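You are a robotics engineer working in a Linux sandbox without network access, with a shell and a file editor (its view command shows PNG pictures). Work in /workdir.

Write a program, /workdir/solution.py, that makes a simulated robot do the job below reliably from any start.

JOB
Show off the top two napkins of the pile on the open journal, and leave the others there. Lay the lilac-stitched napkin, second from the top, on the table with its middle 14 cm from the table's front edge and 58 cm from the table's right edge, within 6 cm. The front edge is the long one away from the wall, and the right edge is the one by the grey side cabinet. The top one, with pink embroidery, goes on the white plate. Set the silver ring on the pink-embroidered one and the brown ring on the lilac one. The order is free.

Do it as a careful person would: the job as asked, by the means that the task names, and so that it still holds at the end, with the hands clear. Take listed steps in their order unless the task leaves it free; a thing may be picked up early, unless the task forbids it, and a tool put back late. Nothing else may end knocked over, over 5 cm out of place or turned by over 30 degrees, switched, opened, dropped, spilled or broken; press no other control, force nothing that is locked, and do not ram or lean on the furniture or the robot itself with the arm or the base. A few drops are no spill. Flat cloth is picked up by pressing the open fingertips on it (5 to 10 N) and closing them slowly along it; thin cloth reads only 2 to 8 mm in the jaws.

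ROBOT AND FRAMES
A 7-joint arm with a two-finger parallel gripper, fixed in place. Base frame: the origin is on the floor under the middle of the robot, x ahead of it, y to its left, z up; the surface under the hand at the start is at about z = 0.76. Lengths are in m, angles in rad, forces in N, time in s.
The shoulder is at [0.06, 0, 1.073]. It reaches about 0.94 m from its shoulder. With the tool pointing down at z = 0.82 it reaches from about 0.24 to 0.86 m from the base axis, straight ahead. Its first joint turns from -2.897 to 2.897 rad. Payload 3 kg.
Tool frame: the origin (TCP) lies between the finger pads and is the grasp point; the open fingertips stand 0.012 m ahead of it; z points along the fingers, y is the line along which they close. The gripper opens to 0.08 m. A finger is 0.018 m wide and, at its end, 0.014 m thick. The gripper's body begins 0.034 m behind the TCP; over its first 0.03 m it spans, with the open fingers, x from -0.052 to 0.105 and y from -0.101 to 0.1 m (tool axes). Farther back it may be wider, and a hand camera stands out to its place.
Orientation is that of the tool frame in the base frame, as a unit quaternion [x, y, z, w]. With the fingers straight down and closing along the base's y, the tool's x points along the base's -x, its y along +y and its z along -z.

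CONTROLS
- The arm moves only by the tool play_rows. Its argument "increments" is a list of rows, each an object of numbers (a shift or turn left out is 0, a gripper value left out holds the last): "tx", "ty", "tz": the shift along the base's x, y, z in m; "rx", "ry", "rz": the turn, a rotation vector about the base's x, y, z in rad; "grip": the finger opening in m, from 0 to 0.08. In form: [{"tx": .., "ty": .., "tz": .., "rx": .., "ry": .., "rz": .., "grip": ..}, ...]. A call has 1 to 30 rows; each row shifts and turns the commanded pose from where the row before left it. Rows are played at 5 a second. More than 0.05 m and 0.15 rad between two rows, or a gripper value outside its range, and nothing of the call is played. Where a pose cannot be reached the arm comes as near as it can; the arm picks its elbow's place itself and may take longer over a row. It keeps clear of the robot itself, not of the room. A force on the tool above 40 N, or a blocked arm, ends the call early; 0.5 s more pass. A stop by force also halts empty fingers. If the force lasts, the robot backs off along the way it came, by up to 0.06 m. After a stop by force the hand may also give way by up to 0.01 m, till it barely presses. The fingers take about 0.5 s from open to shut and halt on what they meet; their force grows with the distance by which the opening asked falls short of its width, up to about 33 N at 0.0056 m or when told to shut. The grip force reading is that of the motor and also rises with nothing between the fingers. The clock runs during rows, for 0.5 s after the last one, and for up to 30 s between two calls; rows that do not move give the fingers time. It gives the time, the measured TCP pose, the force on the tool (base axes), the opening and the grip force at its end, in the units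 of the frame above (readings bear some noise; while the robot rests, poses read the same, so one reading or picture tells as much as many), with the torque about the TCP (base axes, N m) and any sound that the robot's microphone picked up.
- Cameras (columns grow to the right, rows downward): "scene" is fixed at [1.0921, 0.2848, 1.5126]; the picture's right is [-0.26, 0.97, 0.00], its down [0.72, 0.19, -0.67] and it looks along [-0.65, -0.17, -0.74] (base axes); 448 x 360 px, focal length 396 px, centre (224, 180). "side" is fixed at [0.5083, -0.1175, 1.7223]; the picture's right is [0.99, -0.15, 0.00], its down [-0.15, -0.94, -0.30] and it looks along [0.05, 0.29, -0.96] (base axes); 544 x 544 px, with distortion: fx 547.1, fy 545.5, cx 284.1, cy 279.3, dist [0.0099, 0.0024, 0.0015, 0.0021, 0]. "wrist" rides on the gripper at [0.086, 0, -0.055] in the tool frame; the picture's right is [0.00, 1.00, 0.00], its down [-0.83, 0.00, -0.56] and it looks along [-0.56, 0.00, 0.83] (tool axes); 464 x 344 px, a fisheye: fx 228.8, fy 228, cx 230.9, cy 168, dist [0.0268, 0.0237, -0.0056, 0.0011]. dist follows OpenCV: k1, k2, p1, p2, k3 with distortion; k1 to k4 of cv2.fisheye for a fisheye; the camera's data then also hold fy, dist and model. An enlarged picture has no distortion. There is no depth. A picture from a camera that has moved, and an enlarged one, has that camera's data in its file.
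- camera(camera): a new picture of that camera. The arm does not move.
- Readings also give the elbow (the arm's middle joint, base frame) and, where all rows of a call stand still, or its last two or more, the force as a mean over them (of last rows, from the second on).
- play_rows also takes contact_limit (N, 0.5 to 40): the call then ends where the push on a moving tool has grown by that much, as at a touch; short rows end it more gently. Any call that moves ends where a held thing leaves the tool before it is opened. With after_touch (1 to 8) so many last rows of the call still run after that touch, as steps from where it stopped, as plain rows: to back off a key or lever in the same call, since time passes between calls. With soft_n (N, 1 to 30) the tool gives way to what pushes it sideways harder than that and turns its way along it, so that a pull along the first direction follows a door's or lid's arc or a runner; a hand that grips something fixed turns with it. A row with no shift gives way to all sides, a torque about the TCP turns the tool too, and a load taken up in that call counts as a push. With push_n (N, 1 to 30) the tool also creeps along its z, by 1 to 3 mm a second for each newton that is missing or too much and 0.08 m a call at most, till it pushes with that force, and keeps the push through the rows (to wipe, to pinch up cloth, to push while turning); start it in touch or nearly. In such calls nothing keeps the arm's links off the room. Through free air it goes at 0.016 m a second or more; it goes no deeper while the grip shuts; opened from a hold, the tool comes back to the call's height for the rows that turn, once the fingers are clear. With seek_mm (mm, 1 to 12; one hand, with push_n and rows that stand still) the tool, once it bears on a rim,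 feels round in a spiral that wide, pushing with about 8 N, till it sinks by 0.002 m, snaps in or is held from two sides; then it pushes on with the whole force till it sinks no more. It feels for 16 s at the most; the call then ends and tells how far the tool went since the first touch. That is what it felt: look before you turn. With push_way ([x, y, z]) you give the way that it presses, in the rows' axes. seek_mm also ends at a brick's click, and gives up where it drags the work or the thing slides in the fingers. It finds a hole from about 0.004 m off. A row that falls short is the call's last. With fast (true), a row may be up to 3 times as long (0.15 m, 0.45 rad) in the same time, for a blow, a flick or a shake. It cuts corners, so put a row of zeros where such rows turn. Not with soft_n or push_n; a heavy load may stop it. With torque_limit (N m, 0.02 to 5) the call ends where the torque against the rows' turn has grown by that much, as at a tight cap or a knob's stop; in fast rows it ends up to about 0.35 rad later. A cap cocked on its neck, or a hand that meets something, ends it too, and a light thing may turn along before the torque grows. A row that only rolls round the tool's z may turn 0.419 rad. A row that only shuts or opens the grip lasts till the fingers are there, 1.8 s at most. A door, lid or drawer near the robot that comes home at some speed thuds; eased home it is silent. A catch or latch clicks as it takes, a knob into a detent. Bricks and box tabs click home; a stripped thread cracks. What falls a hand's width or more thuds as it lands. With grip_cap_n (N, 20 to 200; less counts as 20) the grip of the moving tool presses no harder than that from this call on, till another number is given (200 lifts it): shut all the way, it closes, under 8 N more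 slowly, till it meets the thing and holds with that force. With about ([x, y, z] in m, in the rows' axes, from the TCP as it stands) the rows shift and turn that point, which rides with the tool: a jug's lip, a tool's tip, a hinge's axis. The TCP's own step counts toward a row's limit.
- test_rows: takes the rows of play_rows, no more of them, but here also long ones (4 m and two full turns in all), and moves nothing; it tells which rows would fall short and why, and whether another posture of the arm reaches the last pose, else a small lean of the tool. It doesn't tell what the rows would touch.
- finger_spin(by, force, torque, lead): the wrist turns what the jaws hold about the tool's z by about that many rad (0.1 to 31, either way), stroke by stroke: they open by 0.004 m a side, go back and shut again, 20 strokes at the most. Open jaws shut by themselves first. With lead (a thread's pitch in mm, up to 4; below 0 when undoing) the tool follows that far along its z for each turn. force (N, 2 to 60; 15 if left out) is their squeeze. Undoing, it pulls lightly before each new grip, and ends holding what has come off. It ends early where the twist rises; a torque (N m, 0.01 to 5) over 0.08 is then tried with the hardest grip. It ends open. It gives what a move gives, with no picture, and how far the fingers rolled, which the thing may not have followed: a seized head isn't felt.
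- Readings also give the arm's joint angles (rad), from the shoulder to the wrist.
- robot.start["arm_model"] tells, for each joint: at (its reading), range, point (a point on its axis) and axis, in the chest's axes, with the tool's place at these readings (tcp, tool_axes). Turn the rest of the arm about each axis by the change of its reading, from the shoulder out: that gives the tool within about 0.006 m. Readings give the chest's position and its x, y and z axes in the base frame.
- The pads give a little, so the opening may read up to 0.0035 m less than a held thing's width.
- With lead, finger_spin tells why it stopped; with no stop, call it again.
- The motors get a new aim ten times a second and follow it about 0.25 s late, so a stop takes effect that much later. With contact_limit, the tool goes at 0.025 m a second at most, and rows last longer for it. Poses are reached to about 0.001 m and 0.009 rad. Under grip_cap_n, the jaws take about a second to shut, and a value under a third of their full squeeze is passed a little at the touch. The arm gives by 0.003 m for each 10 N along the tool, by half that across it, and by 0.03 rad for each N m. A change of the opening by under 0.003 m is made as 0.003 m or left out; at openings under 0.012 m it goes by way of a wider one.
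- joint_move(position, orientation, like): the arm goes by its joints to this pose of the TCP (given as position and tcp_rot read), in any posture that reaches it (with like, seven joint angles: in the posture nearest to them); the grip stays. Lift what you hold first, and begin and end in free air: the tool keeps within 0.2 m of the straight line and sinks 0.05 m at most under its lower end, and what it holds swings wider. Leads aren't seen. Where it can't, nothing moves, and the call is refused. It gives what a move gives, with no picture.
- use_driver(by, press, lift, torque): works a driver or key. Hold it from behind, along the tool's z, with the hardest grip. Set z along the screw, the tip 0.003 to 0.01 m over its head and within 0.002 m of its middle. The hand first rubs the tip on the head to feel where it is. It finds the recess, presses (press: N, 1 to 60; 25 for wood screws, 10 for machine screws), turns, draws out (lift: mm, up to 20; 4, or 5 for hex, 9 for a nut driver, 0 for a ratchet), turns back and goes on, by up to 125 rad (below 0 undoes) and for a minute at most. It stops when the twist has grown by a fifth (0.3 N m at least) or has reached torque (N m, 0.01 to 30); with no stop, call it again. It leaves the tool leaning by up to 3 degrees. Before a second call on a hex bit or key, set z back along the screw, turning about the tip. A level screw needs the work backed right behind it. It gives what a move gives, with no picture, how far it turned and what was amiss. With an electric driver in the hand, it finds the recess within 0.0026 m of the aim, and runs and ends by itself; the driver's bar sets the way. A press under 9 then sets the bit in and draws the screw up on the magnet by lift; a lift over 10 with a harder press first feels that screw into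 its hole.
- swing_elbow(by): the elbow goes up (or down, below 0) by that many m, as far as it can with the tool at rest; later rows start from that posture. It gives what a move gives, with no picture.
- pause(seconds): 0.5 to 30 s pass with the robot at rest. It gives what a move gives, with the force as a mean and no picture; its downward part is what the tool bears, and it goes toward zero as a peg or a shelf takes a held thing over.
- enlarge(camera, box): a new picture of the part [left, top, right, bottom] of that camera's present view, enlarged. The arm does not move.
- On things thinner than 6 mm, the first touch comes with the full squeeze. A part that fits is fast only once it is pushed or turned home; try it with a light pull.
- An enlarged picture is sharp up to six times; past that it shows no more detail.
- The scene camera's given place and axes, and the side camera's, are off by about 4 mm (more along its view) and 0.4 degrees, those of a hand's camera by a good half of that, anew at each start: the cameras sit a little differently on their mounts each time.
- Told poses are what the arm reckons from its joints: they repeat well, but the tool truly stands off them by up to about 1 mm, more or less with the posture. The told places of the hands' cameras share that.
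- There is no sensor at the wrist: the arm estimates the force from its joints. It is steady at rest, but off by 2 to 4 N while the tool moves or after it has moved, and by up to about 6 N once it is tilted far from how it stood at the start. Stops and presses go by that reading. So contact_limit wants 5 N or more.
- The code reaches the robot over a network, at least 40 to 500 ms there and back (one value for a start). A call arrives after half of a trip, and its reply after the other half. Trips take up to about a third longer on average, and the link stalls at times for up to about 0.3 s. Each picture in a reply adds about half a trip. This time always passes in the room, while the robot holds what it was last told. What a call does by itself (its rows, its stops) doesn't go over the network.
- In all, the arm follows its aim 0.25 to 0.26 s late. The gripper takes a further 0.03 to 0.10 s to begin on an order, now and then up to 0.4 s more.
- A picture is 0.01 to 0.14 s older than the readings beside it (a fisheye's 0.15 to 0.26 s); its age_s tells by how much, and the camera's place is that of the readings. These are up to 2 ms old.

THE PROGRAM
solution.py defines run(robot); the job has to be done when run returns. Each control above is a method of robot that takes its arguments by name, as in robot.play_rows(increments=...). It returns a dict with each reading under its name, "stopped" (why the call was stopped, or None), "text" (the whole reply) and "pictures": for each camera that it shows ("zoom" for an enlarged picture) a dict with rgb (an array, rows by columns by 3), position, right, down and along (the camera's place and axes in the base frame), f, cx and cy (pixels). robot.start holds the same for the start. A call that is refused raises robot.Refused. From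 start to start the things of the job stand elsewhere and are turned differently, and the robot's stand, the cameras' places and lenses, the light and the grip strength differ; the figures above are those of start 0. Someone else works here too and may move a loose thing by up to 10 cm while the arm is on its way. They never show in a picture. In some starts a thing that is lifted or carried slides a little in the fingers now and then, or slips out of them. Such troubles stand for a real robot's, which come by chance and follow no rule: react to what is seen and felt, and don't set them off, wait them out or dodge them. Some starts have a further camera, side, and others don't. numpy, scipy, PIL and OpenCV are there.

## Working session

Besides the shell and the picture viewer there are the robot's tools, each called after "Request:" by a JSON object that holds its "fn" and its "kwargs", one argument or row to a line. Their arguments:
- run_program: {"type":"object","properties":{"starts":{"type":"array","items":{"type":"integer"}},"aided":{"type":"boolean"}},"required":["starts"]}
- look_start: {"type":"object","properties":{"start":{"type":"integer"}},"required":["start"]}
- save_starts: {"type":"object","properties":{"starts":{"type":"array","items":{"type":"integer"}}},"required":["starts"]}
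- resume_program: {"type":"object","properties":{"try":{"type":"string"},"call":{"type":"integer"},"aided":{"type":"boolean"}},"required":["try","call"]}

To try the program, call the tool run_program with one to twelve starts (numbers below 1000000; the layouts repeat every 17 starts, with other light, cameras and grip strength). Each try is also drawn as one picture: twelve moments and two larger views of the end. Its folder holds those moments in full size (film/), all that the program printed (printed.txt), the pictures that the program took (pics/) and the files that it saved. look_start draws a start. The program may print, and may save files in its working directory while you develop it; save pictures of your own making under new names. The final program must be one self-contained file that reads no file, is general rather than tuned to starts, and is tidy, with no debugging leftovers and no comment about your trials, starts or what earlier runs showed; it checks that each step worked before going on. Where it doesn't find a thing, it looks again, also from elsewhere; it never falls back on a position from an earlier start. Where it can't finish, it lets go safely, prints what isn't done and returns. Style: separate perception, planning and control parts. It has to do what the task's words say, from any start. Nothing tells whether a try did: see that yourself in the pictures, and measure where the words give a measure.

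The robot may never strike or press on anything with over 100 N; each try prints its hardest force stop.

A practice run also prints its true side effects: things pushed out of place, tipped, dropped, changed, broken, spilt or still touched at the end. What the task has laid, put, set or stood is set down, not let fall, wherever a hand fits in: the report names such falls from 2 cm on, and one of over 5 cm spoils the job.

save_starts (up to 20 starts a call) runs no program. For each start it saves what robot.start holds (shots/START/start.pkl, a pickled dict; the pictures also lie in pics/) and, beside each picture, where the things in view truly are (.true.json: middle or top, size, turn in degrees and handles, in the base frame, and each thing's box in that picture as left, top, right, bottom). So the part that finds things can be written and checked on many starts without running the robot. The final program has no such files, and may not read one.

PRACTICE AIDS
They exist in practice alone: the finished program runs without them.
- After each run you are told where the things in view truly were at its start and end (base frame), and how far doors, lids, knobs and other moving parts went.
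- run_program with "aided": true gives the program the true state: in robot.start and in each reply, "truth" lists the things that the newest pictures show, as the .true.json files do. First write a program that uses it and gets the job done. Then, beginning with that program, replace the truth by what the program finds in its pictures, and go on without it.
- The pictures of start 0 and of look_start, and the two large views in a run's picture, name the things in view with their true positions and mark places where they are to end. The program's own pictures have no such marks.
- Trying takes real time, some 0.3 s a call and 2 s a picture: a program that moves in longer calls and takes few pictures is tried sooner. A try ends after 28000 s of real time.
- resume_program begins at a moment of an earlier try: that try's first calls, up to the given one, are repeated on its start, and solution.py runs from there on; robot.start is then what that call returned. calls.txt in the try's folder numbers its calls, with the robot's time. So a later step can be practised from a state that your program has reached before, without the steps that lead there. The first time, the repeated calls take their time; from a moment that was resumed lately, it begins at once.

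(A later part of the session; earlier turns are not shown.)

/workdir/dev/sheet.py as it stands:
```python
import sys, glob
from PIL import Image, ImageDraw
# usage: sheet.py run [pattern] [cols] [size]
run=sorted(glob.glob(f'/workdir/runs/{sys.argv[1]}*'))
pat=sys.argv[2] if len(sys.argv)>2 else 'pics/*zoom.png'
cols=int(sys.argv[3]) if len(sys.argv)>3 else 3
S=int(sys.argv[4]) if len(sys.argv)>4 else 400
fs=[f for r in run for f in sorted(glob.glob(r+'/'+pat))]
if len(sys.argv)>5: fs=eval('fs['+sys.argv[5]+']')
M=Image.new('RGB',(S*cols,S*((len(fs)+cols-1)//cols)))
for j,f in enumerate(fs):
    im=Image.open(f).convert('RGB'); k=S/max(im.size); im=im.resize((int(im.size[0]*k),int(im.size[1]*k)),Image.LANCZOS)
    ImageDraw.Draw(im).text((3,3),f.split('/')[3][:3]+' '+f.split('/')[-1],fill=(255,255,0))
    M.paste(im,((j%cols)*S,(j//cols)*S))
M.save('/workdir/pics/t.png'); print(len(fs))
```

Request:
{"fn": "run_program", "kwargs": {
  "starts": [0,1,2,3,4,5,6,7,9,10,11,12],
  "aided": true
}}

```text
start 0: the program ran to its end; ended at 54 s after 28 calls; force stops 0; side effects: none; picture: runs/005_start0/film.png
truly, at the start (base frame, m): pink stitched napkin middle [0.807, 0.101, 0.791], its own corners [[0.72, 0.101, 0.783], [0.723, 0.096, 0.785], [0.726, 0.099, 0.786], [0.724, 0.102, 0.786]], 27% lying open; white plate middle [0.489, -0.034, 0.768], turned 40.0 degrees; lilac stitched napkin middle [0.834, 0.123, 0.79], its own corners [[0.842, 0.209, 0.789], [0.837, 0.207, 0.79], [0.84, 0.204, 0.791], [0.842, 0.205, 0.791]], 27% lying open; table front strip top [0.495, 0.58, 0.76], turned -90.0 degrees; napkin ring middle [0.501, 0.206, 0.774], turned 124.0 degrees; napkin ring middle [0.4, 0.208, 0.774], turned 78.0 degrees
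truly, at the end (base frame, m): pink stitched napkin middle [0.469, 0.367, 0.77], its own corners [[0.533, 0.389, 0.761], [0.46, 0.378, 0.761], [0.446, 0.39, 0.762], [0.406, 0.4, 0.761]], 21% lying open; white plate middle [0.491, -0.049, 0.768], turned 41.0 degrees; lilac stitched napkin middle [0.832, 0.123, 0.79], its own corners [[0.839, 0.208, 0.789], [0.835, 0.206, 0.79], [0.838, 0.203, 0.791], [0.841, 0.204, 0.791]], 26% lying open; table front strip top [0.495, 0.58, 0.76], turned -90.0 degrees; napkin ring middle [0.501, 0.206, 0.774], turned 124.0 degrees; napkin ring middle [0.4, 0.208, 0.774], turned 78.0 degrees; left clip lever middle [0.712, 0.398, 0.788], turned to -1.4 degrees (shut -29.0, open 20.0); binder clip middle [0.699, 0.406, 0.78], turned -123.0 degrees; napkin box lid middle [0.85, 0.344, 0.808], turned to -0.0 degrees (shut 0.0, open 150.0); red stitched napkin middle [0.854, 0.345, 0.786], its own corners [[0.78, 0.39, 0.786], [0.78, 0.386, 0.786], [0.784, 0.387, 0.788], [0.784, 0.39, 0.788]], 27% lying open; clear napkin box middle [0.854, 0.345, 0.795], turned -76.0 degrees; ink pencil middle [0.837, 0.516, 0.768], turned -90.0 degrees; ink pencil middle [0.839, 0.527, 0.768], turned -90.0 degrees; ink pencil middle [0.84, 0.538, 0.768], turned -90.0 degrees; frosted plastic board middle [0.869, 0.359, 0.767], turned -90.0 degrees; ink pencil middle [0.837, 0.548, 0.768], turned -90.0 degrees
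truly, parts that move: right clip lever turns from -29 (shut) to 20 (open) degrees: -1.3 at the start, -1.3 to -1.3 on the way, -1.3 at the end; journal cover turns from 180 (shut) to 0 (open) degrees: -0 at the start, -0 to -0 on the way, -0 at the end; napkin box lid turns from 0 (shut) to 150 (open) degrees: -0 at the start, -0 to -0 on the way, -0 at the end; left clip lever turns from -29 (shut) to 20 (open) degrees: -1.4 at the start, -1.4 to -1.4 on the way, -1.4 at the end

start 1: the program ran to its end; ended at 61 s after 28 calls; force stops 0; side effects: napkin green was pushed out of place; napkin yellow was pushed out of place; picture: runs/005_start1/film.png
truly, at the start (base frame, m): pink stitched napkin middle [0.707, 0.151, 0.791], its own corners [[0.62, 0.151, 0.783], [0.623, 0.147, 0.785], [0.626, 0.149, 0.786], [0.624, 0.152, 0.786]], 27% lying open; white plate middle [0.396, 0.027, 0.768], turned -130.0 degrees; lilac stitched napkin middle [0.734, 0.173, 0.79], its own corners [[0.742, 0.259, 0.789], [0.737, 0.257, 0.79], [0.74, 0.254, 0.791], [0.742, 0.255, 0.791]], 27% lying open; table front strip top [0.395, 0.63, 0.76], turned -90.0 degrees; napkin ring middle [0.349, 0.549, 0.774], turned 116.0 degrees; napkin ring middle [0.311, 0.347, 0.774], turned 83.0 degrees; right clip lever middle [0.614, 0.07, 0.788], turned to -1.3 degrees (shut -29.0, open 20.0); binder clip middle [0.602, 0.061, 0.78], turned -52.0 degrees; yellow stitched napkin middle [0.765, 0.132, 0.788], its own corners [[0.733, 0.052, 0.783], [0.738, 0.052, 0.785], [0.736, 0.056, 0.786], [0.734, 0.056, 0.786]], 27% lying open; stained plastic board middle [0.777, 0.129, 0.767], turned -90.0 degrees; art journal middle [0.769, 0.166, 0.775], turned -90.0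 degrees; green stitched napkin middle [0.779, 0.21, 0.786], its own corners [[0.804, 0.293, 0.783], [0.798, 0.292, 0.785], [0.801, 0.288, 0.786], [0.804, 0.288, 0.786]], 27% lying open; blue stitched napkin middle [0.816, 0.143, 0.785], its own corners [[0.9, 0.118, 0.783], [0.898, 0.124, 0.785], [0.894, 0.121, 0.786], [0.895, 0.119, 0.786]], 27% lying open
truly, at the end (base frame, m): pink stitched napkin middle [0.395, 0.015, 0.778], its own corners [[0.312, 0.011, 0.774], [0.315, 0.013, 0.775], [0.316, 0.013, 0.776], [0.316, 0.022, 0.776]], 23% lying open; white plate middle [0.396, 0.027, 0.768], turned -130.0 degrees; lilac stitched napkin middle [0.445, 0.008, 0.774], its own corners [[0.528, 0.075, 0.762], [0.527, 0.074, 0.761], [0.395, -0.026, 0.767], [0.41, -0.022, 0.767]], 28% lying open; table front strip top [0.395, 0.63, 0.76], turned -90.0 degrees; napkin ring middle [0.349, 0.549, 0.774], turned 116.0 degrees; napkin ring middle [0.311, 0.347, 0.774], turned 83.0 degrees; yellow stitched napkin middle [0.418, 0.198, 0.773], its own corners [[0.379, 0.177, 0.76], [0.381, 0.168, 0.76], [0.376, 0.161, 0.761], [0.367, 0.157, 0.761]], 21% lying open; green stitched napkin middle [0.444, 0.246, 0.767], its own corners [[0.413, 0.264, 0.761], [0.421, 0.264, 0.761], [0.44, 0.299, 0.764], [0.442, 0.3, 0.763]], 18% lying open; right clip lever middle [0.614, 0.07, 0.788], turned to -1.3 degrees (shut -29.0, open 20.0); binder clip middle [0.602, 0.061, 0.78], turned -52.0 degrees; left clip lever middle [0.612, 0.448, 0.788], turned to -1.4 degrees (shut -29.0, open 20.0); binder clip middle [0.6, 0.456, 0.78], turned -123.0 degrees; art journal middle [0.769, 0.166, 0.775], turned -90.0 degrees; napkin box lid middle [0.75, 0.394, 0.808], turned to -0.0 degrees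 (shut 0.0, open 150.0); red stitched napkin middle [0.754, 0.395, 0.786], its own corners [[0.68, 0.44, 0.786], [0.68, 0.436, 0.786], [0.684, 0.437, 0.788], [0.684, 0.44, 0.788]], 27% lying open; clear napkin box middle [0.754, 0.395, 0.795], turned -76.0 degrees
truly, parts that move: right clip lever turns from -29 (shut) to 20 (open) degrees: -1.3 at the start, -1.3 to -1.3 on the way, -1.3 at the end; journal cover turns from 180 (shut) to 0 (open) degrees: -0 at the start, -0 to -0 on the way, -0 at the end; napkin box lid turns from 0 (shut) to 150 (open) degrees: -0 at the start, -0 to -0 on the way, -0 at the end; left clip lever turns from -29 (shut) to 20 (open) degrees: -1.4 at the start, -1.4 to -1.4 on the way, -1.4 at the end

start 2: the program ran to its end; ended at 66 s after 28 calls; force stops 0; side effects: napkin green was pushed out of place; picture: runs/005_start2/film.png
truly, at the start (base frame, m): pink stitched napkin middle [0.757, 0.151, 0.791], its own corners [[0.67, 0.151, 0.783], [0.673, 0.146, 0.785], [0.676, 0.149, 0.786], [0.674, 0.152, 0.786]], 27% lying open; white plate middle [0.413, -0.016, 0.768], turned -38.0 degrees; lilac stitched napkin middle [0.784, 0.173, 0.79], its own corners [[0.792, 0.259, 0.789], [0.787, 0.257, 0.79], [0.79, 0.254, 0.791], [0.792, 0.255, 0.791]], 27% lying open; table front strip top [0.445, 0.63, 0.76], turned -90.0 degrees; napkin ring middle [0.356, 0.295, 0.774], turned -173.0 degrees; napkin ring middle [0.528, 0.39, 0.774], turned 143.0 degrees; left clip lever middle [0.662, 0.448, 0.788], turned to -1.4 degrees (shut -29.0, open 20.0); binder clip middle [0.649, 0.456, 0.78], turned -123.0 degrees
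truly, at the end (base frame, m): pink stitched napkin middle [0.413, -0.017, 0.777], its own corners [[0.328, -0.02, 0.774], [0.331, -0.02, 0.774], [0.332, -0.022, 0.775], [0.332, -0.018, 0.775]], 24% lying open; white plate middle [0.413, -0.016, 0.768], turned -38.0 degrees; lilac stitched napkin middle [0.441, 0.003, 0.777], its own corners [[0.443, 0.082, 0.78], [0.439, 0.081, 0.78], [0.44, 0.079, 0.781], [0.446, 0.081, 0.782]], 24% lying open; table front strip top [0.445, 0.63, 0.76], turned -90.0 degrees; napkin ring middle [0.356, 0.295, 0.774], turned -173.0 degrees; napkin ring middle [0.528, 0.39, 0.774], turned 143.0 degrees; green stitched napkin middle [0.493, 0.478, 0.771], its own corners [[0.544, 0.489, 0.761], [0.535, 0.49, 0.762], [0.467, 0.547, 0.76], [0.49, 0.551, 0.761]], 21% lying open; left clip lever middle [0.662, 0.448, 0.788], turned to -1.4 degrees (shut -29.0, open 20.0); binder clip middle [0.65, 0.456, 0.78], turned -123.0 degrees; ink pencil middle [0.787, 0.566, 0.768], turned -90.0 degrees; ink pencil middle [0.789, 0.577, 0.768], turned -90.0 degrees; ink pencil middle [0.79, 0.588, 0.768], turned -90.0 degrees; ink pencil middle [0.787, 0.598, 0.768], turned -90.0 degrees; napkin box lid middle [0.8, 0.394, 0.808], turned to -0.0 degrees (shut 0.0, open 150.0); ink pencil middle [0.789, 0.609, 0.768], turned -90.0 degrees; ink pencil middle [0.79, 0.619, 0.768], turned -90.0 degrees
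truly, parts that move: left clip lever turns from -29 (shut) to 20 (open) degrees: -1.4 at the start, -1.4 to -1.4 on the way, -1.4 at the end; right clip lever turns from -29 (shut) to 20 (open) degrees: -1.3 at the start, -1.3 to -1.3 on the way, -1.3 at the end; journal cover turns from 180 (shut) to 0 (open) degrees: -0 at the start, -0 to -0 on the way, -0 at the end; napkin box lid turns from 0 (shut) to 150 (open) degrees: -0 at the start, -0 to -0 on the way, -0 at the end

start 3: the program ran to its end; ended at 57 s after 28 calls; force stops 0; side effects: napkin green was pushed out of place; picture: runs/005_start3/film.png
truly, at the start (base frame, m): pink stitched napkin middle [0.707, 0.101, 0.791], its own corners [[0.62, 0.101, 0.783], [0.623, 0.097, 0.785], [0.626, 0.099, 0.786], [0.624, 0.102, 0.786]], 27% lying open; white plate middle [0.402, -0.023, 0.768], turned -79.0 degrees; lilac stitched napkin middle [0.734, 0.123, 0.79], its own corners [[0.741, 0.209, 0.789], [0.737, 0.207, 0.79], [0.74, 0.204, 0.791], [0.742, 0.205, 0.791]], 27% lying open; table front strip top [0.395, 0.58, 0.76], turned -90.0 degrees; napkin ring middle [0.385, 0.171, 0.774], turned 169.0 degrees; napkin ring middle [0.511, 0.248, 0.774], turned 73.0 degrees; left clip lever middle [0.612, 0.398, 0.788], turned to -1.4 degrees (shut -29.0, open 20.0); binder clip middle [0.599, 0.406, 0.78], turned -123.0 degrees; napkin box lid middle [0.75, 0.344, 0.808], turned to -0.0 degrees (shut 0.0, open 150.0); right clip lever middle [0.614, 0.02, 0.788], turned to -1.3 degrees (shut -29.0, open 20.0); red stitched napkin middle [0.754, 0.345, 0.786], its own corners [[0.68, 0.39, 0.786], [0.679, 0.386, 0.786], [0.684, 0.387, 0.788], [0.684, 0.39, 0.788]],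 27% lying open; clear napkin box middle [0.754, 0.345, 0.795], turned -76.0 degrees; binder clip middle [0.602, 0.011, 0.78], turned -52.0 degrees; journal cover middle [0.77, 0.325, 0.776], turned to -0.0 degrees (shut 180.0, open 0.0)
truly, at the end (base frame, m): pink stitched napkin middle [0.403, -0.025, 0.774], its own corners [[0.318, -0.023, 0.774], [0.32, -0.027, 0.774], [0.322, -0.028, 0.775], [0.322, -0.025, 0.775]], 26% lying open; white plate middle [0.402, -0.023, 0.768], turned -79.0 degrees; lilac stitched napkin middle [0.432, -0.004, 0.774], its own corners [[0.448, 0.07, 0.782], [0.442, 0.07, 0.781], [0.439, 0.071, 0.782], [0.441, 0.074, 0.784]], 25% lying open; table front strip top [0.395, 0.58, 0.76], turned -90.0 degrees; napkin ring middle [0.385, 0.171, 0.774], turned 169.0 degrees; napkin ring middle [0.511, 0.248, 0.774], turned 73.0 degrees; green stitched napkin middle [0.353, 0.404, 0.773], its own corners [[0.39, 0.439, 0.761], [0.395, 0.441, 0.761], [0.399, 0.448, 0.761], [0.402, 0.436, 0.761]], 12% lying open; left clip lever middle [0.612, 0.398, 0.788], turned to -1.4 degrees (shut -29.0, open 20.0); binder clip middle [0.599, 0.406, 0.78], turned -123.0 degrees; napkin box lid middle [0.75, 0.344, 0.808], turned to -0.0 degrees (shut 0.0, open 150.0); red stitched napkin middle [0.754, 0.346, 0.786], its own corners [[0.68, 0.39, 0.786], [0.679, 0.386, 0.786], [0.684, 0.387, 0.788], [0.684, 0.39, 0.788]], 27% lying open; clear napkin box middle [0.754, 0.345, 0.795], turned -76.0 degrees; ink pencil middle [0.737, 0.517, 0.768], turned -90.0 degrees; ink pencil middle [0.738, 0.527, 0.768], turned -90.0 degrees; ink pencil middle [0.74, 0.538, 0.768], turned -90.0 degrees; frosted plastic board middle [0.768, 0.36, 0.767], turned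 -90.0 degrees
truly, parts that move: left clip lever turns from -29 (shut) to 20 (open) degrees: -1.4 at the start, -1.4 to -1.4 on the way, -1.4 at the end; napkin box lid turns from 0 (shut) to 150 (open) degrees: -0 at the start, -0 to -0 on the way, -0 at the end; right clip lever turns from -29 (shut) to 20 (open) degrees: -1.3 at the start, -1.3 to -1.3 on the way, -1.3 at the end; journal cover turns from 180 (shut) to 0 (open) degrees: -0 at the start, -0 to -0 on the way, -0 at the end

start 4: the program ran to its end; ended at 83 s after 28 calls; force stops 0; side effects: napkin blue was pushed out of place; napkin green was pushed out of place; picture: runs/005_start4/film.png
truly, at the start (base frame, m): pink stitched napkin middle [0.757, 0.101, 0.791], its own corners [[0.67, 0.101, 0.783], [0.673, 0.096, 0.785], [0.676, 0.099, 0.786], [0.674, 0.102, 0.786]], 27% lying open; white plate middle [0.474, -0.117, 0.768], turned -105.0 degrees; lilac stitched napkin middle [0.784, 0.123, 0.79], its own corners [[0.792, 0.209, 0.789], [0.787, 0.207, 0.79], [0.79, 0.204, 0.791], [0.792, 0.205, 0.791]], 27% lying open; table front strip top [0.445, 0.58, 0.76], turned -90.0 degrees; napkin ring middle [0.563, 0.2, 0.774], turned 89.0 degrees; napkin ring middle [0.45, 0.237, 0.774], turned -158.0 degrees; right clip lever middle [0.664, 0.02, 0.788], turned to -1.3 degrees (shut -29.0, open 20.0); binder clip middle [0.652, 0.011, 0.78], turned -52.0 degrees
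truly, at the end (base frame, m): pink stitched napkin middle [0.478, -0.126, 0.783], its own corners [[0.401, -0.134, 0.771], [0.403, -0.137, 0.772], [0.402, -0.133, 0.772], [0.399, -0.126, 0.772]], 24% lying open; white plate middle [0.474, -0.117, 0.768], turned -105.0 degrees; lilac stitched napkin middle [0.511, -0.108, 0.782], its own corners [[0.521, -0.037, 0.781], [0.518, -0.038, 0.782], [0.518, -0.033, 0.784], [0.518, -0.029, 0.785]], 23% lying open; table front strip top [0.445, 0.58, 0.76], turned -90.0 degrees; napkin ring middle [0.563, 0.2, 0.774], turned 89.0 degrees; napkin ring middle [0.45, 0.237, 0.774], turned -158.0 degrees; green stitched napkin middle [0.436, 0.373, 0.773], its own corners [[0.408, 0.424, 0.761], [0.405, 0.424, 0.762], [0.401, 0.422, 0.763], [0.428, 0.424, 0.763]], 16% lying open; blue stitched napkin middle [0.449, 0.323, 0.774], its own corners [[0.454, 0.325, 0.761], [0.515, 0.319, 0.761], [0.519, 0.318, 0.763], [0.522, 0.298, 0.762]], 16% lying open; left clip lever middle [0.663, 0.398, 0.788], turned to -1.4 degrees (shut -29.0, open 20.0); binder clip middle [0.65, 0.406, 0.78], turned -123.0 degrees; napkin box lid middle [0.8, 0.344, 0.808], turned to -0.0 degrees (shut 0.0, open 150.0); red stitched napkin middle [0.804, 0.345, 0.786], its own corners [[0.73, 0.39, 0.786], [0.73, 0.386, 0.786], [0.734, 0.387, 0.788], [0.735, 0.39, 0.788]], 27% lying open; clear napkin box middle [0.804, 0.345, 0.795], turned -76.0 degrees; ink pencil middle [0.787, 0.516, 0.768], turned -90.0 degrees; ink pencil middle [0.789, 0.527, 0.768], turned -90.0 degrees; ink pencil middle [0.79, 0.538, 0.768], turned -90.0 degrees
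truly, parts that move: right clip lever turns from -29 (shut) to 20 (open) degrees: -1.3 at the start, -1.3 to -1.3 on the way, -1.3 at the end; journal cover turns from 180 (shut) to 0 (open) degrees: -0 at the start, -0 to -0 on the way, -0 at the end; napkin box lid turns from 0 (shut) to 150 (open) degrees: -0 at the start, -0 to -0 on the way, -0 at the end; left clip lever turns from -29 (shut) to 20 (open) degrees: -1.4 at the start, -1.4 to -1.4 on the way, -1.4 at the end

start 5: the program ran to its end; ended at 63 s after 28 calls; force stops 0; side effects: none; picture: runs/005_start5/film.png
truly, at the start (base frame, m): pink stitched napkin middle [0.707, 0.201, 0.791], its own corners [[0.62, 0.201, 0.783], [0.623, 0.197, 0.785], [0.626, 0.199, 0.786], [0.624, 0.202, 0.786]], 27% lying open; white plate middle [0.4, 0.041, 0.768], turned 130.0 degrees; lilac stitched napkin middle [0.734, 0.223, 0.79], its own corners [[0.742, 0.309, 0.789], [0.737, 0.307, 0.79], [0.74, 0.304, 0.791], [0.742, 0.305, 0.791]], 27% lying open; table front strip top [0.395, 0.68, 0.76], turned -90.0 degrees; napkin ring middle [0.446, 0.305, 0.774], turned 116.0 degrees; napkin ring middle [0.376, 0.518, 0.774], turned 2.0 degrees; right clip lever middle [0.614, 0.12, 0.788], turned to -1.3 degrees (shut -29.0, open 20.0); binder clip middle [0.602, 0.111, 0.78], turned -52.0 degrees
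truly, at the end (base frame, m): pink stitched napkin middle [0.405, 0.039, 0.774], its own corners [[0.366, 0.038, 0.767], [0.34, 0.036, 0.766], [0.325, 0.036, 0.771], [0.321, 0.033, 0.773]], 22% lying open; white plate middle [0.4, 0.041, 0.768], turned 130.0 degrees; lilac stitched napkin middle [0.386, 0.665, 0.77], its own corners [[0.405, 0.742, 0.761], [0.401, 0.741, 0.761], [0.401, 0.74, 0.763], [0.398, 0.743, 0.762]], 24% lying open; table front strip top [0.395, 0.68, 0.76], turned -90.0 degrees; napkin ring middle [0.446, 0.305, 0.774], turned 116.0 degrees; napkin ring middle [0.376, 0.518, 0.774], turned 2.0 degrees; yellow stitched napkin middle [0.391, 0.671, 0.766], its own corners [[0.338, 0.641, 0.761], [0.345, 0.631, 0.76], [0.358, 0.62, 0.761], [0.357, 0.613, 0.761]], 15% lying open; binder clip middle [0.6, 0.506, 0.78], turned -123.0 degrees; left clip lever middle [0.612, 0.498, 0.788], turned to -1.4 degrees (shut -29.0, open 20.0); ink pencil middle [0.737, 0.648, 0.768], turned -90.0 degrees; ink pencil middle [0.737, 0.68, 0.768], turned -90.0 degrees; ink pencil middle [0.739, 0.659, 0.768], turned -90.0 degrees; ink pencil middle [0.74, 0.669, 0.768], turned -90.0 degrees; ink pencil middle [0.737, 0.616, 0.768], turned -90.0 degrees; ink pencil middle [0.739, 0.627, 0.768], turned -90.0 degrees; ink pencil middle [0.739, 0.691, 0.768], turned -90.0 degrees
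truly, parts that move: right clip lever turns from -29 (shut) to 20 (open) degrees: -1.3 at the start, -1.3 to -1.3 on the way, -1.3 at the end; journal cover turns from 180 (shut) to 0 (open) degrees: -0 at the start, -0 to -0 on the way, -0 at the end; napkin box lid turns from 0 (shut) to 150 (open) degrees: -0 at the start, -0 to -0 on the way, -0 at the end; left clip lever turns from -29 (shut) to 20 (open) degrees: -1.4 at the start, -1.4 to -1.4 on the way, -1.4 at the end

start 6: the program ran to its end; ended at 68 s after 28 calls; force stops 0; side effects: none; picture: runs/005_start6/film.png
truly, at the start (base frame, m): pink stitched napkin middle [0.757, 0.101, 0.791], its own corners [[0.67, 0.101, 0.783], [0.673, 0.097, 0.785], [0.676, 0.099, 0.786], [0.674, 0.102, 0.786]], 27% lying open; white plate middle [0.42, 0.16, 0.768], turned -60.0 degrees; lilac stitched napkin middle [0.784, 0.123, 0.79], its own corners [[0.791, 0.209, 0.789], [0.787, 0.207, 0.79], [0.79, 0.204, 0.791], [0.792, 0.205, 0.791]], 27% lying open; table front strip top [0.445, 0.58, 0.76], turned -90.0 degrees; napkin ring middle [0.549, 0.368, 0.774], turned 12.0 degrees; napkin ring middle [0.394, 0.526, 0.774], turned -60.0 degrees
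truly, at the end (base frame, m): pink stitched napkin middle [0.443, 0.164, 0.776], its own corners [[0.364, 0.189, 0.767], [0.409, 0.164, 0.768], [0.415, 0.168, 0.769], [0.416, 0.171, 0.77]], 22% lying open; white plate middle [0.42, 0.16, 0.768], turned -60.0 degrees; lilac stitched napkin middle [0.441, 0.659, 0.777], its own corners [[0.459, 0.674, 0.767], [0.449, 0.683, 0.768], [0.457, 0.688, 0.766], [0.454, 0.735, 0.761]], 23% lying open; table front strip top [0.445, 0.58, 0.76], turned -90.0 degrees; napkin ring middle [0.549, 0.368, 0.774], turned 12.0 degrees; napkin ring middle [0.394, 0.526, 0.774], turned -60.0 degrees; yellow stitched napkin middle [0.47, 0.635, 0.773], its own corners [[0.426, 0.612, 0.761], [0.427, 0.607, 0.762], [0.423, 0.577, 0.761], [0.428, 0.557, 0.761]], 23% lying open; green stitched napkin middle [0.479, 0.671, 0.767], its own corners [[0.548, 0.673, 0.761], [0.546, 0.67, 0.761], [0.445, 0.649, 0.76], [0.441, 0.7, 0.76]], 17% lying open; binder clip middle [0.65, 0.406, 0.78], turned -123.0 degrees; left clip lever middle [0.663, 0.398, 0.788], turned to -1.4 degrees (shut -29.0, open 20.0); ink pencil middle [0.787, 0.612, 0.768], turned -90.0 degrees; ink pencil middle [0.79, 0.601, 0.768], turned -90.0 degrees; ink pencil middle [0.788, 0.591, 0.768], turned -90.0 degrees; ink pencil middle [0.787, 0.58, 0.768], turned -90.0 degrees; ink pencil middle [0.79, 0.57, 0.768], turned -90.0 degrees; ink pencil middle [0.788, 0.559, 0.768], turned -90.0 degrees
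truly, parts that move: right clip lever turns from -29 (shut) to 20 (open) degrees: -1.3 at the start, -1.3 to -1.3 on the way, -1.3 at the end; journal cover turns from 180 (shut) to 0 (open) degrees: -0 at the start, -0 to -0 on the way, -0 at the end; napkin box lid turns from 0 (shut) to 150 (open) degrees: -0 at the start, -0 to -0 on the way, -0 at the end; left clip lever turns from -29 (shut) to 20 (open) degrees: -1.4 at the start, -1.4 to -1.4 on the way, -1.4 at the end

start 7: the program ran to its end; ended at 67 s after 28 calls; force stops 0; side effects: napkin green was pushed out of place; napkin yellow was pushed out of place; picture: runs/005_start7/film.png
truly, at the start (base frame, m): pink stitched napkin middle [0.757, 0.101, 0.791], its own corners [[0.67, 0.101, 0.783], [0.673, 0.096, 0.785], [0.676, 0.099, 0.786], [0.674, 0.102, 0.786]], 27% lying open; white plate middle [0.483, -0.124, 0.768], turned 95.0 degrees; lilac stitched napkin middle [0.784, 0.123, 0.79], its own corners [[0.792, 0.209, 0.789], [0.787, 0.207, 0.79], [0.79, 0.204, 0.791], [0.792, 0.205, 0.791]], 27% lying open; table front strip top [0.445, 0.58, 0.76], turned -90.0 degrees; napkin ring middle [0.487, 0.103, 0.774], turned -122.0 degrees; napkin ring middle [0.476, 0.323, 0.774], turned 159.0 degrees; left clip lever middle [0.662, 0.398, 0.788], turned to -1.4 degrees (shut -29.0, open 20.0); binder clip middle [0.649, 0.406, 0.78], turned -123.0 degrees; right clip lever middle [0.664, 0.02, 0.788], turned to -1.3 degrees (shut -29.0, open 20.0); binder clip middle [0.652, 0.011, 0.78], turned -52.0 degrees; napkin box lid middle [0.8, 0.343, 0.808], turned to -0.0 degrees (shut 0.0, open 150.0); red stitched napkin middle [0.804, 0.345, 0.786], its own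 corners [[0.73, 0.389, 0.786], [0.73, 0.386, 0.786], [0.734, 0.387, 0.788], [0.734, 0.39, 0.788]], 27% lying open; clear napkin box middle [0.804, 0.344, 0.795], turned -76.0 degrees; journal cover middle [0.82, 0.325, 0.776], turned to -0.0 degrees (shut 180.0, open 0.0); green stitched napkin middle [0.829, 0.16, 0.786], its own corners [[0.854, 0.243, 0.783], [0.848, 0.241, 0.785], [0.851, 0.238, 0.786], [0.854, 0.238, 0.786]], 27% lying open; frosted plastic board middle [0.819, 0.359, 0.767], turned -90.0 degrees
truly, at the end (base frame, m): pink stitched napkin middle [0.481, -0.124, 0.777], its own corners [[0.398, -0.132, 0.774], [0.402, -0.138, 0.774], [0.403, -0.135, 0.774], [0.402, -0.124, 0.774]], 25% lying open; white plate middle [0.483, -0.124, 0.768], turned 95.0 degrees; lilac stitched napkin middle [0.522, -0.132, 0.773], its own corners [[0.573, -0.098, 0.777], [0.567, -0.093, 0.776], [0.46, -0.139, 0.766], [0.503, -0.111, 0.766]], 29% lying open; table front strip top [0.445, 0.58, 0.76], turned -90.0 degrees; napkin ring middle [0.487, 0.103, 0.774], turned -122.0 degrees; napkin ring middle [0.476, 0.323, 0.774], turned 159.0 degrees; yellow stitched napkin middle [0.457, 0.423, 0.777], its own corners [[0.397, 0.386, 0.777], [0.399, 0.378, 0.777], [0.404, 0.368, 0.774], [0.403, 0.369, 0.776]], 22% lying open; green stitched napkin middle [0.47, 0.478, 0.769], its own corners [[0.446, 0.526, 0.762], [0.451, 0.528, 0.764], [0.452, 0.53, 0.765], [0.478, 0.545, 0.762]], 16% lying open; blue stitched napkin middle [0.411, 0.437, 0.768], its own corners [[0.458, 0.448, 0.761], [0.458, 0.451, 0.762], [0.444, 0.466, 0.761], [0.454, 0.447, 0.763]], 16% lying open; left clip lever middle [0.662, 0.398, 0.788], turned to -1.4 degrees (shut -29.0, open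 20.0); binder clip middle [0.65, 0.406, 0.78], turned -123.0 degrees; ink pencil middle [0.787, 0.516, 0.768], turned -90.0 degrees; ink pencil middle [0.789, 0.527, 0.768], turned -90.0 degrees; ink pencil middle [0.79, 0.538, 0.768], turned -90.0 degrees; ink pencil middle [0.787, 0.548, 0.768], turned -90.0 degrees; ink pencil middle [0.789, 0.559, 0.768], turned -90.0 degrees
truly, parts that move: left clip lever turns from -29 (shut) to 20 (open) degrees: -1.4 at the start, -1.4 to -1.4 on the way, -1.4 at the end; right clip lever turns from -29 (shut) to 20 (open) degrees: -1.3 at the start, -1.3 to -1.3 on the way, -1.3 at the end; napkin box lid turns from 0 (shut) to 150 (open) degrees: -0 at the start, -0 to -0 on the way, -0 at the end; journal cover turns from 180 (shut) to 0 (open) degrees: -0 at the start, -0 to -0 on the way, -0 at the end

start 9: the program ran to its end; ended at 72 s after 28 calls; force stops 0; side effects: none; picture: runs/005_start9/film.png
truly, at the start (base frame, m): pink stitched napkin middle [0.707, 0.151, 0.791], its own corners [[0.62, 0.151, 0.783], [0.623, 0.147, 0.785], [0.626, 0.149, 0.786], [0.624, 0.152, 0.786]], 27% lying open; white plate middle [0.385, 0.093, 0.768], turned -161.0 degrees; lilac stitched napkin middle [0.734, 0.173, 0.79], its own corners [[0.742, 0.259, 0.789], [0.737, 0.257, 0.79], [0.74, 0.254, 0.791], [0.742, 0.255, 0.791]], 27% lying open; table front strip top [0.395, 0.63, 0.76], turned -90.0 degrees; napkin ring middle [0.392, 0.376, 0.774], turned -162.0 degrees; napkin ring middle [0.442, 0.549, 0.774], turned 93.0 degrees; left clip lever middle [0.612, 0.448, 0.788], turned to -1.4 degrees (shut -29.0, open 20.0); binder clip middle [0.599, 0.456, 0.78], turned -123.0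 degrees
truly, at the end (base frame, m): pink stitched napkin middle [0.39, 0.106, 0.775], its own corners [[0.412, 0.178, 0.778], [0.41, 0.175, 0.776], [0.306, 0.116, 0.774], [0.323, 0.129, 0.77]], 23% lying open; white plate middle [0.385, 0.093, 0.768], turned -161.0 degrees; lilac stitched napkin middle [0.392, 0.659, 0.771], its own corners [[0.45, 0.635, 0.761], [0.443, 0.643, 0.761], [0.382, 0.753, 0.761], [0.391, 0.749, 0.761]], 21% lying open; table front strip top [0.395, 0.63, 0.76], turned -90.0 degrees; napkin ring middle [0.392, 0.376, 0.774], turned -162.0 degrees; napkin ring middle [0.442, 0.549, 0.774], turned 93.0 degrees; binder clip middle [0.6, 0.456, 0.78], turned -123.0 degrees; left clip lever middle [0.612, 0.448, 0.788], turned to -1.4 degrees (shut -29.0, open 20.0); ink pencil middle [0.737, 0.662, 0.768], turned -90.0 degrees; ink pencil middle [0.737, 0.63, 0.768], turned -90.0 degrees; ink pencil middle [0.739, 0.641, 0.768], turned -90.0 degrees; ink pencil middle [0.74, 0.651, 0.768], turned -90.0 degrees; ink pencil middle [0.74, 0.619, 0.768], turned -90.0 degrees; ink pencil middle [0.739, 0.609, 0.768], turned -90.0 degrees; ink pencil middle [0.737, 0.598, 0.768], turned -90.0 degrees; ink pencil middle [0.74, 0.588, 0.768], turned -90.0 degrees
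truly, parts that move: left clip lever turns from -29 (shut) to 20 (open) degrees: -1.4 at the start, -1.4 to -1.4 on the way, -1.4 at the end; right clip lever turns from -29 (shut) to 20 (open) degrees: -1.3 at the start, -1.3 to -1.3 on the way, -1.3 at the end; journal cover turns from 180 (shut) to 0 (open) degrees: -0 at the start, -0 to -0 on the way, -0 at the end; napkin box lid turns from 0 (shut) to 150 (open) degrees: -0 at the start, -0 to -0 on the way, -0 at the end

start 10: the program ran to its end; ended at 70 s after 28 calls; force stops 0; side effects: none; picture: runs/005_start10/film.png
truly, at the start (base frame, m): pink stitched napkin middle [0.707, 0.151, 0.791], its own corners [[0.62, 0.151, 0.783], [0.623, 0.147, 0.785], [0.626, 0.149, 0.786], [0.624, 0.152, 0.786]], 27% lying open; white plate middle [0.386, -0.04, 0.768], turned -61.0 degrees; lilac stitched napkin middle [0.734, 0.173, 0.79], its own corners [[0.742, 0.259, 0.789], [0.737, 0.257, 0.79], [0.74, 0.254, 0.791], [0.742, 0.255, 0.791]], 27% lying open; table front strip top [0.395, 0.63, 0.76], turned -90.0 degrees; napkin ring middle [0.4, 0.165, 0.774], turned -84.0 degrees; napkin ring middle [0.386, 0.32, 0.774], turned 1.0 degrees; left clip lever middle [0.612, 0.448, 0.788], turned to -1.4 degrees (shut -29.0, open 20.0); binder clip middle [0.599, 0.456, 0.78], turned -123.0 degrees
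truly, at the end (base frame, m): pink stitched napkin middle [0.402, -0.028, 0.772], its own corners [[0.346, 0.01, 0.768], [0.348, 0.01, 0.767], [0.356, 0.004, 0.771], [0.354, 0.007, 0.772]], 15% lying open; white plate middle [0.386, -0.04, 0.768], turned -61.0 degrees; lilac stitched napkin middle [0.403, 0.443, 0.767], its own corners [[0.436, 0.497, 0.761], [0.433, 0.497, 0.761], [0.432, 0.5, 0.762], [0.419, 0.511, 0.761]], 17% lying open; table front strip top [0.395, 0.63, 0.76], turned -90.0 degrees; napkin ring middle [0.4, 0.165, 0.774], turned -84.0 degrees; napkin ring middle [0.386, 0.32, 0.774], turned 1.0 degrees; left clip lever middle [0.613, 0.448, 0.788], turned to -1.4 degrees (shut -29.0, open 20.0); binder clip middle [0.6, 0.456, 0.78], turned -123.0 degrees; napkin box lid middle [0.75, 0.394, 0.808], turned to -0.0 degrees (shut 0.0, open 150.0); red stitched napkin middle [0.754, 0.395, 0.786], its own corners [[0.68, 0.44, 0.786], [0.68, 0.436, 0.786], [0.684, 0.437, 0.788], [0.684, 0.44, 0.788]], 27% lying open; clear napkin box middle [0.754, 0.395, 0.795], turned -76.0 degrees; ink pencil middle [0.739, 0.577, 0.768], turned -90.0 degrees; ink pencil middle [0.74, 0.588, 0.768], turned -90.0 degrees; ink pencil middle [0.737, 0.598, 0.768], turned -90.0 degrees; ink pencil middle [0.739, 0.609, 0.768], turned -90.0 degrees; frosted plastic board middle [0.769, 0.409, 0.767], turned -90.0 degrees
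truly, parts that move: left clip lever turns from -29 (shut) to 20 (open) degrees: -1.4 at the start, -1.4 to -1.4 on the way, -1.4 at the end; right clip lever turns from -29 (shut) to 20 (open) degrees: -1.3 at the start, -1.3 to -1.3 on the way, -1.3 at the end; journal cover turns from 180 (shut) to 0 (open) degrees: -0 at the start, -0 to -0 on the way, -0 at the end; napkin box lid turns from 0 (shut) to 150 (open) degrees: -0 at the start, -0 to -0 on the way, -0 at the end

start 11: the program ran to its end; ended at 63 s after 28 calls; force stops 0; side effects: none; picture: runs/005_start11/film.png
truly, at the start (base frame, m): pink stitched napkin middle [0.707, 0.151, 0.791], its own corners [[0.62, 0.151, 0.783], [0.623, 0.147, 0.785], [0.626, 0.149, 0.786], [0.624, 0.152, 0.786]], 27% lying open; white plate middle [0.351, 0.013, 0.768], turned 105.0 degrees; lilac stitched napkin middle [0.734, 0.173, 0.79], its own corners [[0.742, 0.259, 0.789], [0.737, 0.257, 0.79], [0.74, 0.254, 0.791], [0.742, 0.255, 0.791]], 27% lying open; table front strip top [0.395, 0.63, 0.76], turned -90.0 degrees; napkin ring middle [0.492, 0.278, 0.774], turned 54.0 degrees; napkin ring middle [0.296, 0.349, 0.774], turned -27.0 degrees; left clip lever middle [0.612, 0.448, 0.788], turned to -1.4 degrees (shut -29.0, open 20.0); binder clip middle [0.599, 0.456, 0.78], turned -123.0 degrees; napkin box lid middle [0.75, 0.393, 0.808], turned to -0.0 degrees (shut 0.0, open 150.0)
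truly, at the end (base frame, m): pink stitched napkin middle [0.371, 0.017, 0.773], its own corners [[0.298, 0.028, 0.766], [0.298, 0.028, 0.767], [0.299, 0.029, 0.768], [0.298, 0.03, 0.769]], 20% lying open; white plate middle [0.351, 0.013, 0.768], turned 105.0 degrees; lilac stitched napkin middle [0.379, 0.46, 0.77], its own corners [[0.398, 0.538, 0.761], [0.397, 0.536, 0.762], [0.398, 0.535, 0.763], [0.396, 0.538, 0.763]], 24% lying open; table front strip top [0.395, 0.63, 0.76], turned -90.0 degrees; napkin ring middle [0.492, 0.278, 0.774], turned 54.0 degrees; napkin ring middle [0.296, 0.349, 0.774], turned -27.0 degrees; yellow stitched napkin middle [0.385, 0.463, 0.766], its own corners [[0.342, 0.418, 0.761], [0.345, 0.415, 0.761], [0.355, 0.41, 0.761], [0.355, 0.403, 0.761]], 14% lying open; left clip lever middle [0.612, 0.448, 0.788], turned to -1.4 degrees (shut -29.0, open 20.0); binder clip middle [0.599, 0.456, 0.78], turned -123.0 degrees; napkin box lid middle [0.75, 0.394, 0.808], turned to -0.0 degrees (shut 0.0, open 150.0); red stitched napkin middle [0.754, 0.395, 0.786], its own corners [[0.68, 0.44, 0.786], [0.68, 0.436, 0.786], [0.684, 0.437, 0.788], [0.684, 0.44, 0.788]], 27% lying open; ink pencil middle [0.737, 0.566, 0.768], turned -90.0 degrees; clear napkin box middle [0.754, 0.395, 0.795], turned -76.0 degrees; ink pencil middle [0.739, 0.577, 0.768], turned -90.0 degrees; ink pencil middle [0.74, 0.588, 0.768], turned -90.0 degrees; ink pencil middle [0.737, 0.598, 0.768], turned -90.0 degrees
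truly, parts that move: left clip lever turns from -29 (shut) to 20 (open) degrees: -1.4 at the start, -1.4 to -1.4 on the way, -1.4 at the end; napkin box lid turns from 0 (shut) to 150 (open) degrees: -0 at the start, -0 to -0 on the way, -0 at the end; right clip lever turns from -29 (shut) to 20 (open) degrees: -1.3 at the start, -1.3 to -1.3 on the way, -1.3 at the end; journal cover turns from 180 (shut) to 0 (open) degrees: -0 at the start, -0 to -0 on the way, -0 at the end

start 12: the program ran to its end; ended at 63 s after 28 calls; force stops 0; side effects: napkin green was pushed out of place; napkin yellow was pushed out of place; picture: runs/005_start12/film.png
truly, at the start (base frame, m): pink stitched napkin middle [0.757, 0.151, 0.791], its own corners [[0.67, 0.151, 0.783], [0.673, 0.147, 0.785], [0.676, 0.149, 0.786], [0.674, 0.152, 0.786]], 27% lying open; white plate middle [0.432, -0.039, 0.768], turned 152.0 degrees; lilac stitched napkin middle [0.784, 0.173, 0.79], its own corners [[0.791, 0.259, 0.789], [0.787, 0.257, 0.79], [0.79, 0.254, 0.791], [0.792, 0.255, 0.791]], 27% lying open; table front strip top [0.445, 0.63, 0.76], turned -90.0 degrees; napkin ring middle [0.554, 0.285, 0.774], turned 50.0 degrees; napkin ring middle [0.478, 0.249, 0.774], turned 9.0 degrees; left clip lever middle [0.662, 0.448, 0.788], turned to -1.4 degrees (shut -29.0, open 20.0); binder clip middle [0.649, 0.456, 0.78], turned -123.0 degrees; right clip lever middle [0.664, 0.07, 0.788], turned to -1.3 degrees (shut -29.0, open 20.0); binder clip middle [0.652, 0.061, 0.78], turned -52.0 degrees
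truly, at the end (base frame, m): pink stitched napkin middle [0.43, -0.05, 0.777], its own corners [[0.35, -0.049, 0.774], [0.351, -0.046, 0.779], [0.352, -0.045, 0.781], [0.353, -0.036, 0.784]], 23% lying open; white plate middle [0.432, -0.039, 0.768], turned 152.0 degrees; lilac stitched napkin middle [0.479, -0.078, 0.776], its own corners [[0.582, -0.055, 0.761], [0.582, -0.058, 0.762], [0.416, -0.105, 0.769], [0.433, -0.1, 0.767]], 22% lying open; table front strip top [0.445, 0.63, 0.76], turned -90.0 degrees; napkin ring middle [0.554, 0.285, 0.774], turned 51.0 degrees; napkin ring middle [0.478, 0.249, 0.774], turned 9.0 degrees; yellow stitched napkin middle [0.463, 0.399, 0.778], its own corners [[0.408, 0.373, 0.776], [0.412, 0.369, 0.777], [0.414, 0.365, 0.777], [0.413, 0.364, 0.779]], 19% lying open; blue stitched napkin middle [0.426, 0.41, 0.766], its own corners [[0.465, 0.416, 0.76], [0.465, 0.42, 0.761], [0.451, 0.435, 0.761], [0.459, 0.41, 0.762]], 19% lying open; green stitched napkin middle [0.477, 0.456, 0.77], its own corners [[0.454, 0.493, 0.761], [0.461, 0.496, 0.761], [0.468, 0.509, 0.764], [0.47, 0.51, 0.762]], 18% lying open; left clip lever middle [0.662, 0.448, 0.788], turned to -1.4 degrees (shut -29.0, open 20.0); binder clip middle [0.649, 0.456, 0.78], turned -123.0 degrees; napkin box lid middle [0.8, 0.394, 0.808], turned to -0.0 degrees (shut 0.0, open 150.0); red stitched napkin middle [0.804, 0.396, 0.786], its own corners [[0.73, 0.44, 0.786], [0.73, 0.436, 0.786], [0.734, 0.437, 0.788], [0.734, 0.44, 0.788]], 27% lying open; clear napkin box middle [0.804, 0.395, 0.795], turned -76.0 degrees; ink pencil middle [0.787, 0.567, 0.768], turned -90.0 degrees; ink pencil middle [0.788, 0.577, 0.768], turned -90.0 degrees
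truly, parts that move: left clip lever turns from -29 (shut) to 20 (open) degrees: -1.4 at the start, -1.4 to -1.4 on the way, -1.4 at the end; right clip lever turns from -29 (shut) to 20 (open) degrees: -1.3 at the start, -1.3 to -1.3 on the way, -1.3 at the end; journal cover turns from 180 (shut) to 0 (open) degrees: -0 at the start, -0 to -0 on the way, -0 at the end; napkin box lid turns from 0 (shut) to 150 (open) degrees: -0 at the start, -0 to -0 on the way, -0 at the end
```

```bash
cd /workdir; for d in runs/005*; do echo $d; cat $d/log.txt; done;  python3 dev/sheet.py 005 'pics/*zoom.png' 8 230
```

```text
runs/005_start0
variant 0.05 0 10 0
pink pinch z 0.8023 gap 0.0149 1.1
  up gap 0.0175 pink c[0.807, 0.101, 0.793] top 0.808 open 0.25 spread 13 | lila c[0.834, 0.122, 0.79] top 0.799 open 0.26 spread 5
  laid [ 0.489 -0.034] pink c[0.807, 0.101, 0.793] top 0.808 open 0.25 spread 13
lilac pinch z 0.8031 gap 0.0033 16.2
  up gap 0.003 lila c[0.832, 0.123, 0.79] top 0.801 open 0.26 spread 6 | yell c[0.861, 0.083, 0.788] top 0.795 open 0.26 spread 7
  laid [0.495 0.38 ] lila c[0.832, 0.123, 0.79] top 0.801 open 0.26 spread 6
runs/005_start1
variant 0.06 0 7 0
pink pinch z 0.8019 gap 0.0041 22.0
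  up gap 0.0041 pink c[0.706, 0.151, 0.908] top 0.937 open 0.14 spread 15 | lila c[0.728, 0.165, 0.847] top 0.921 open 0.15 spread 105
  laid [0.396 0.027] pink c[0.395, 0.015, 0.778] top 0.813 open 0.23 spread 12
lilac pinch z 0.8017 gap 0.0046 21.4
  up gap 0.0046 lila c[0.445, 0.008, 0.774] top 0.799 open 0.28 spread 167 | yell c[0.742, 0.145, 0.892] top 0.929 open 0.12 spread 18
  laid [0.395 0.23 ] lila c[0.445, 0.008, 0.774] top 0.799 open 0.28 spread 167
runs/005_start10
variant 0.05 135 7 0
pink pinch z 0.8014 gap 0.0025 7.7
  up gap 0.0025 pink c[0.697, 0.143, 0.857] top 0.933 open 0.15 spread 102 | lila c[0.734, 0.172, 0.79] top 0.799 open 0.27 spread 5
  laid [ 0.386 -0.04 ] pink c[0.402, -0.028, 0.772] top 0.789 open 0.15 spread 12
lilac pinch z 0.803 gap 0.0037 18.1
  up gap 0.0036 lila c[0.733, 0.175, 0.898] top 0.935 open 0.09 spread 22 | yell c[0.759, 0.137, 0.788] top 0.794 open 0.27 spread 7
  laid [0.395 0.45 ] lila c[0.403, 0.443, 0.767] top 0.789 open 0.17 spread 22
runs/005_start11
variant 0.075 135 7 0
pink pinch z 0.8022 gap 0.0032 34.0
  up gap 0.0032 pink c[0.705, 0.15, 0.902] top 0.941 open 0.1 spread 17 | lila c[0.729, 0.167, 0.79] top 0.799 open 0.27 spread 6
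  laid [0.351 0.013] pink c[0.35, 0.012, 0.902] top 0.941 open 0.1 spread 19
lilac pinch z 0.8032 gap 0.0061 20.1
  up gap 0.0059 lila c[0.727, 0.173, 0.906] top 0.938 open 0.13 spread 15 | yell c[0.737, 0.168, 0.874] top 0.923 open 0.08 spread 19
  laid [0.395 0.45 ] lila c[0.379, 0.46, 0.77] top 0.789 open 0.24 spread 4
runs/005_start12
variant 0.06 0 5 0
pink pinch z 0.8019 gap 0.0038 34.6
  up gap 0.0038 pink c[0.756, 0.152, 0.907] top 0.937 open 0.14 spread 26 | lila c[0.777, 0.164, 0.845] top 0.922 open 0.15 spread 111
  laid [ 0.432 -0.039] pink c[0.43, -0.05, 0.777] top 0.803 open 0.23 spread 17
lilac pinch z 0.801 gap 0.0046 34.5
  up gap 0.0046 lila c[0.479, -0.078, 0.776] top 0.802 open 0.22 spread 174 | yell c[0.791, 0.146, 0.894] top 0.933 open 0.12 spread 19
  laid [0.445 0.43 ] lila c[0.479, -0.078, 0.776] top 0.802 open 0.22 spread 174
runs/005_start2
variant 0.07 0 7 0
pink pinch z 0.802 gap 0.0086 29.0
  up gap 0.0084 pink c[0.756, 0.151, 0.915] top 0.942 open 0.12 spread 11 | lila c[0.781, 0.157, 0.902] top 0.935 open 0.11 spread 11
  laid [ 0.413 -0.016] pink c[0.413, -0.017, 0.777] top 0.8 open 0.24 spread 5
lilac pinch z 0.7988 gap 0.0026 9.0
  up gap 0.0026 lila c[0.441, 0.003, 0.777] top 0.797 open 0.24 spread 7
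  laid [0.445 0.49 ] lila c[0.441, 0.003, 0.777] top 0.797 open 0.24 spread 7
runs/005_start3
variant 0.08 0 7 0
pink pinch z 0.8012 gap 0.0095 28.3
  up gap 0.009 pink c[0.707, 0.103, 0.918] top 0.946 open 0.12 spread 10 | lila c[0.733, 0.108, 0.904] top 0.938 open 0.1 spread 13
  laid [ 0.402 -0.023] pink c[0.403, -0.025, 0.774] top 0.79 open 0.26 spread 6
lilac pinch z 0.7988 gap 0.0036 28.3
  up gap 0.0036 lila c[0.432, -0.004, 0.774] top 0.791 open 0.25 spread 9
  laid [0.395 0.38 ] lila c[0.432, -0.004, 0.774] top 0.791 open 0.25 spread 9
runs/005_start4
variant 0.06 45 7 0
pink pinch z 0.8017 gap 0.009 22.9
  up gap 0.0087 pink c[0.758, 0.099, 0.908] top 0.939 open 0.11 spread 18 | lila c[0.782, 0.123, 0.895] top 0.928 open 0.1 spread 16
  laid [ 0.474 -0.117] pink c[0.478, -0.126, 0.783] top 0.804 open 0.24 spread 12
lilac pinch z 0.7979 gap 0.0064 10.6
  up gap 0.0036 lila c[0.511, -0.108, 0.782] top 0.804 open 0.23 spread 9
  laid [0.445 0.38 ] lila c[0.511, -0.108, 0.782] top 0.804 open 0.23 spread 9
runs/005_start5
variant 0.06 135 7 0
pink pinch z 0.8013 gap 0.0031 13.0
  up gap 0.0031 pink c[0.706, 0.195, 0.891] top 0.939 open 0.12 spread 112 | lila c[0.731, 0.219, 0.79] top 0.799 open 0.27 spread 6
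  laid [0.4   0.041] pink c[0.405, 0.039, 0.774] top 0.799 open 0.22 spread 46
lilac pinch z 0.8038 gap 0.0062 23.2
  up gap 0.0062 lila c[0.728, 0.222, 0.908] top 0.939 open 0.13 spread 13 | yell c[0.738, 0.222, 0.874] top 0.924 open 0.07 spread 21
  laid [0.395 0.66 ] lila c[0.386, 0.665, 0.77] top 0.791 open 0.24 spread 7
runs/005_start6
variant 0.06 90 7 0
pink pinch z 0.8016 gap 0.0026 42.9
  up gap 0.0026 pink c[0.754, 0.103, 0.892] top 0.936 open 0.13 spread 70 | lila c[0.781, 0.123, 0.79] top 0.8 open 0.26 spread 7
  laid [0.42 0.16] pink c[0.443, 0.164, 0.776] top 0.795 open 0.22 spread 55
lilac pinch z 0.8008 gap 0.0067 25.3
  up gap 0.0067 lila c[0.781, 0.123, 0.91] top 0.942 open 0.12 spread 15 | yell c[0.809, 0.113, 0.884] top 0.93 open 0.1 spread 15
  laid [0.445 0.66 ] lila c[0.441, 0.659, 0.777] top 0.795 open 0.23 spread 61
runs/005_start7
variant 0.06 0 10 0
pink pinch z 0.8012 gap 0.0036 42.2
  up gap 0.0036 pink c[0.756, 0.102, 0.905] top 0.934 open 0.13 spread 19 | lila c[0.779, 0.113, 0.847] top 0.918 open 0.14 spread 95
  laid [ 0.483 -0.124] pink c[0.481, -0.124, 0.777] top 0.799 open 0.25 spread 14
lilac pinch z 0.8004 gap 0.0044 41.9
  up gap 0.0042 lila c[0.522, -0.132, 0.773] top 0.795 open 0.29 spread 121 | yell c[0.79, 0.094, 0.893] top 0.934 open 0.12 spread 22
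  laid [0.445 0.46 ] lila c[0.522, -0.132, 0.773] top 0.795 open 0.29 spread 121
runs/005_start9
variant 0.05 0 7 0.02
pink pinch z 0.8029 gap 0.0022 40.2
  up gap 0.0022 pink c[0.731, 0.151, 0.866] top 0.935 open 0.13 spread 76 | lila c[0.736, 0.169, 0.79] top 0.802 open 0.26 spread 7
  laid [0.385 0.093] pink c[0.39, 0.106, 0.775] top 0.81 open 0.23 spread 123
lilac pinch z 0.8025 gap 0.0025 10.7
  up gap 0.0025 lila c[0.729, 0.153, 0.866] top 0.931 open 0.13 spread 88 | yell c[0.755, 0.13, 0.788] top 0.795 open 0.26 spread 7
  laid [0.395 0.67 ] lila c[0.392, 0.659, 0.771] top 0.805 open 0.21 spread 136
48
```

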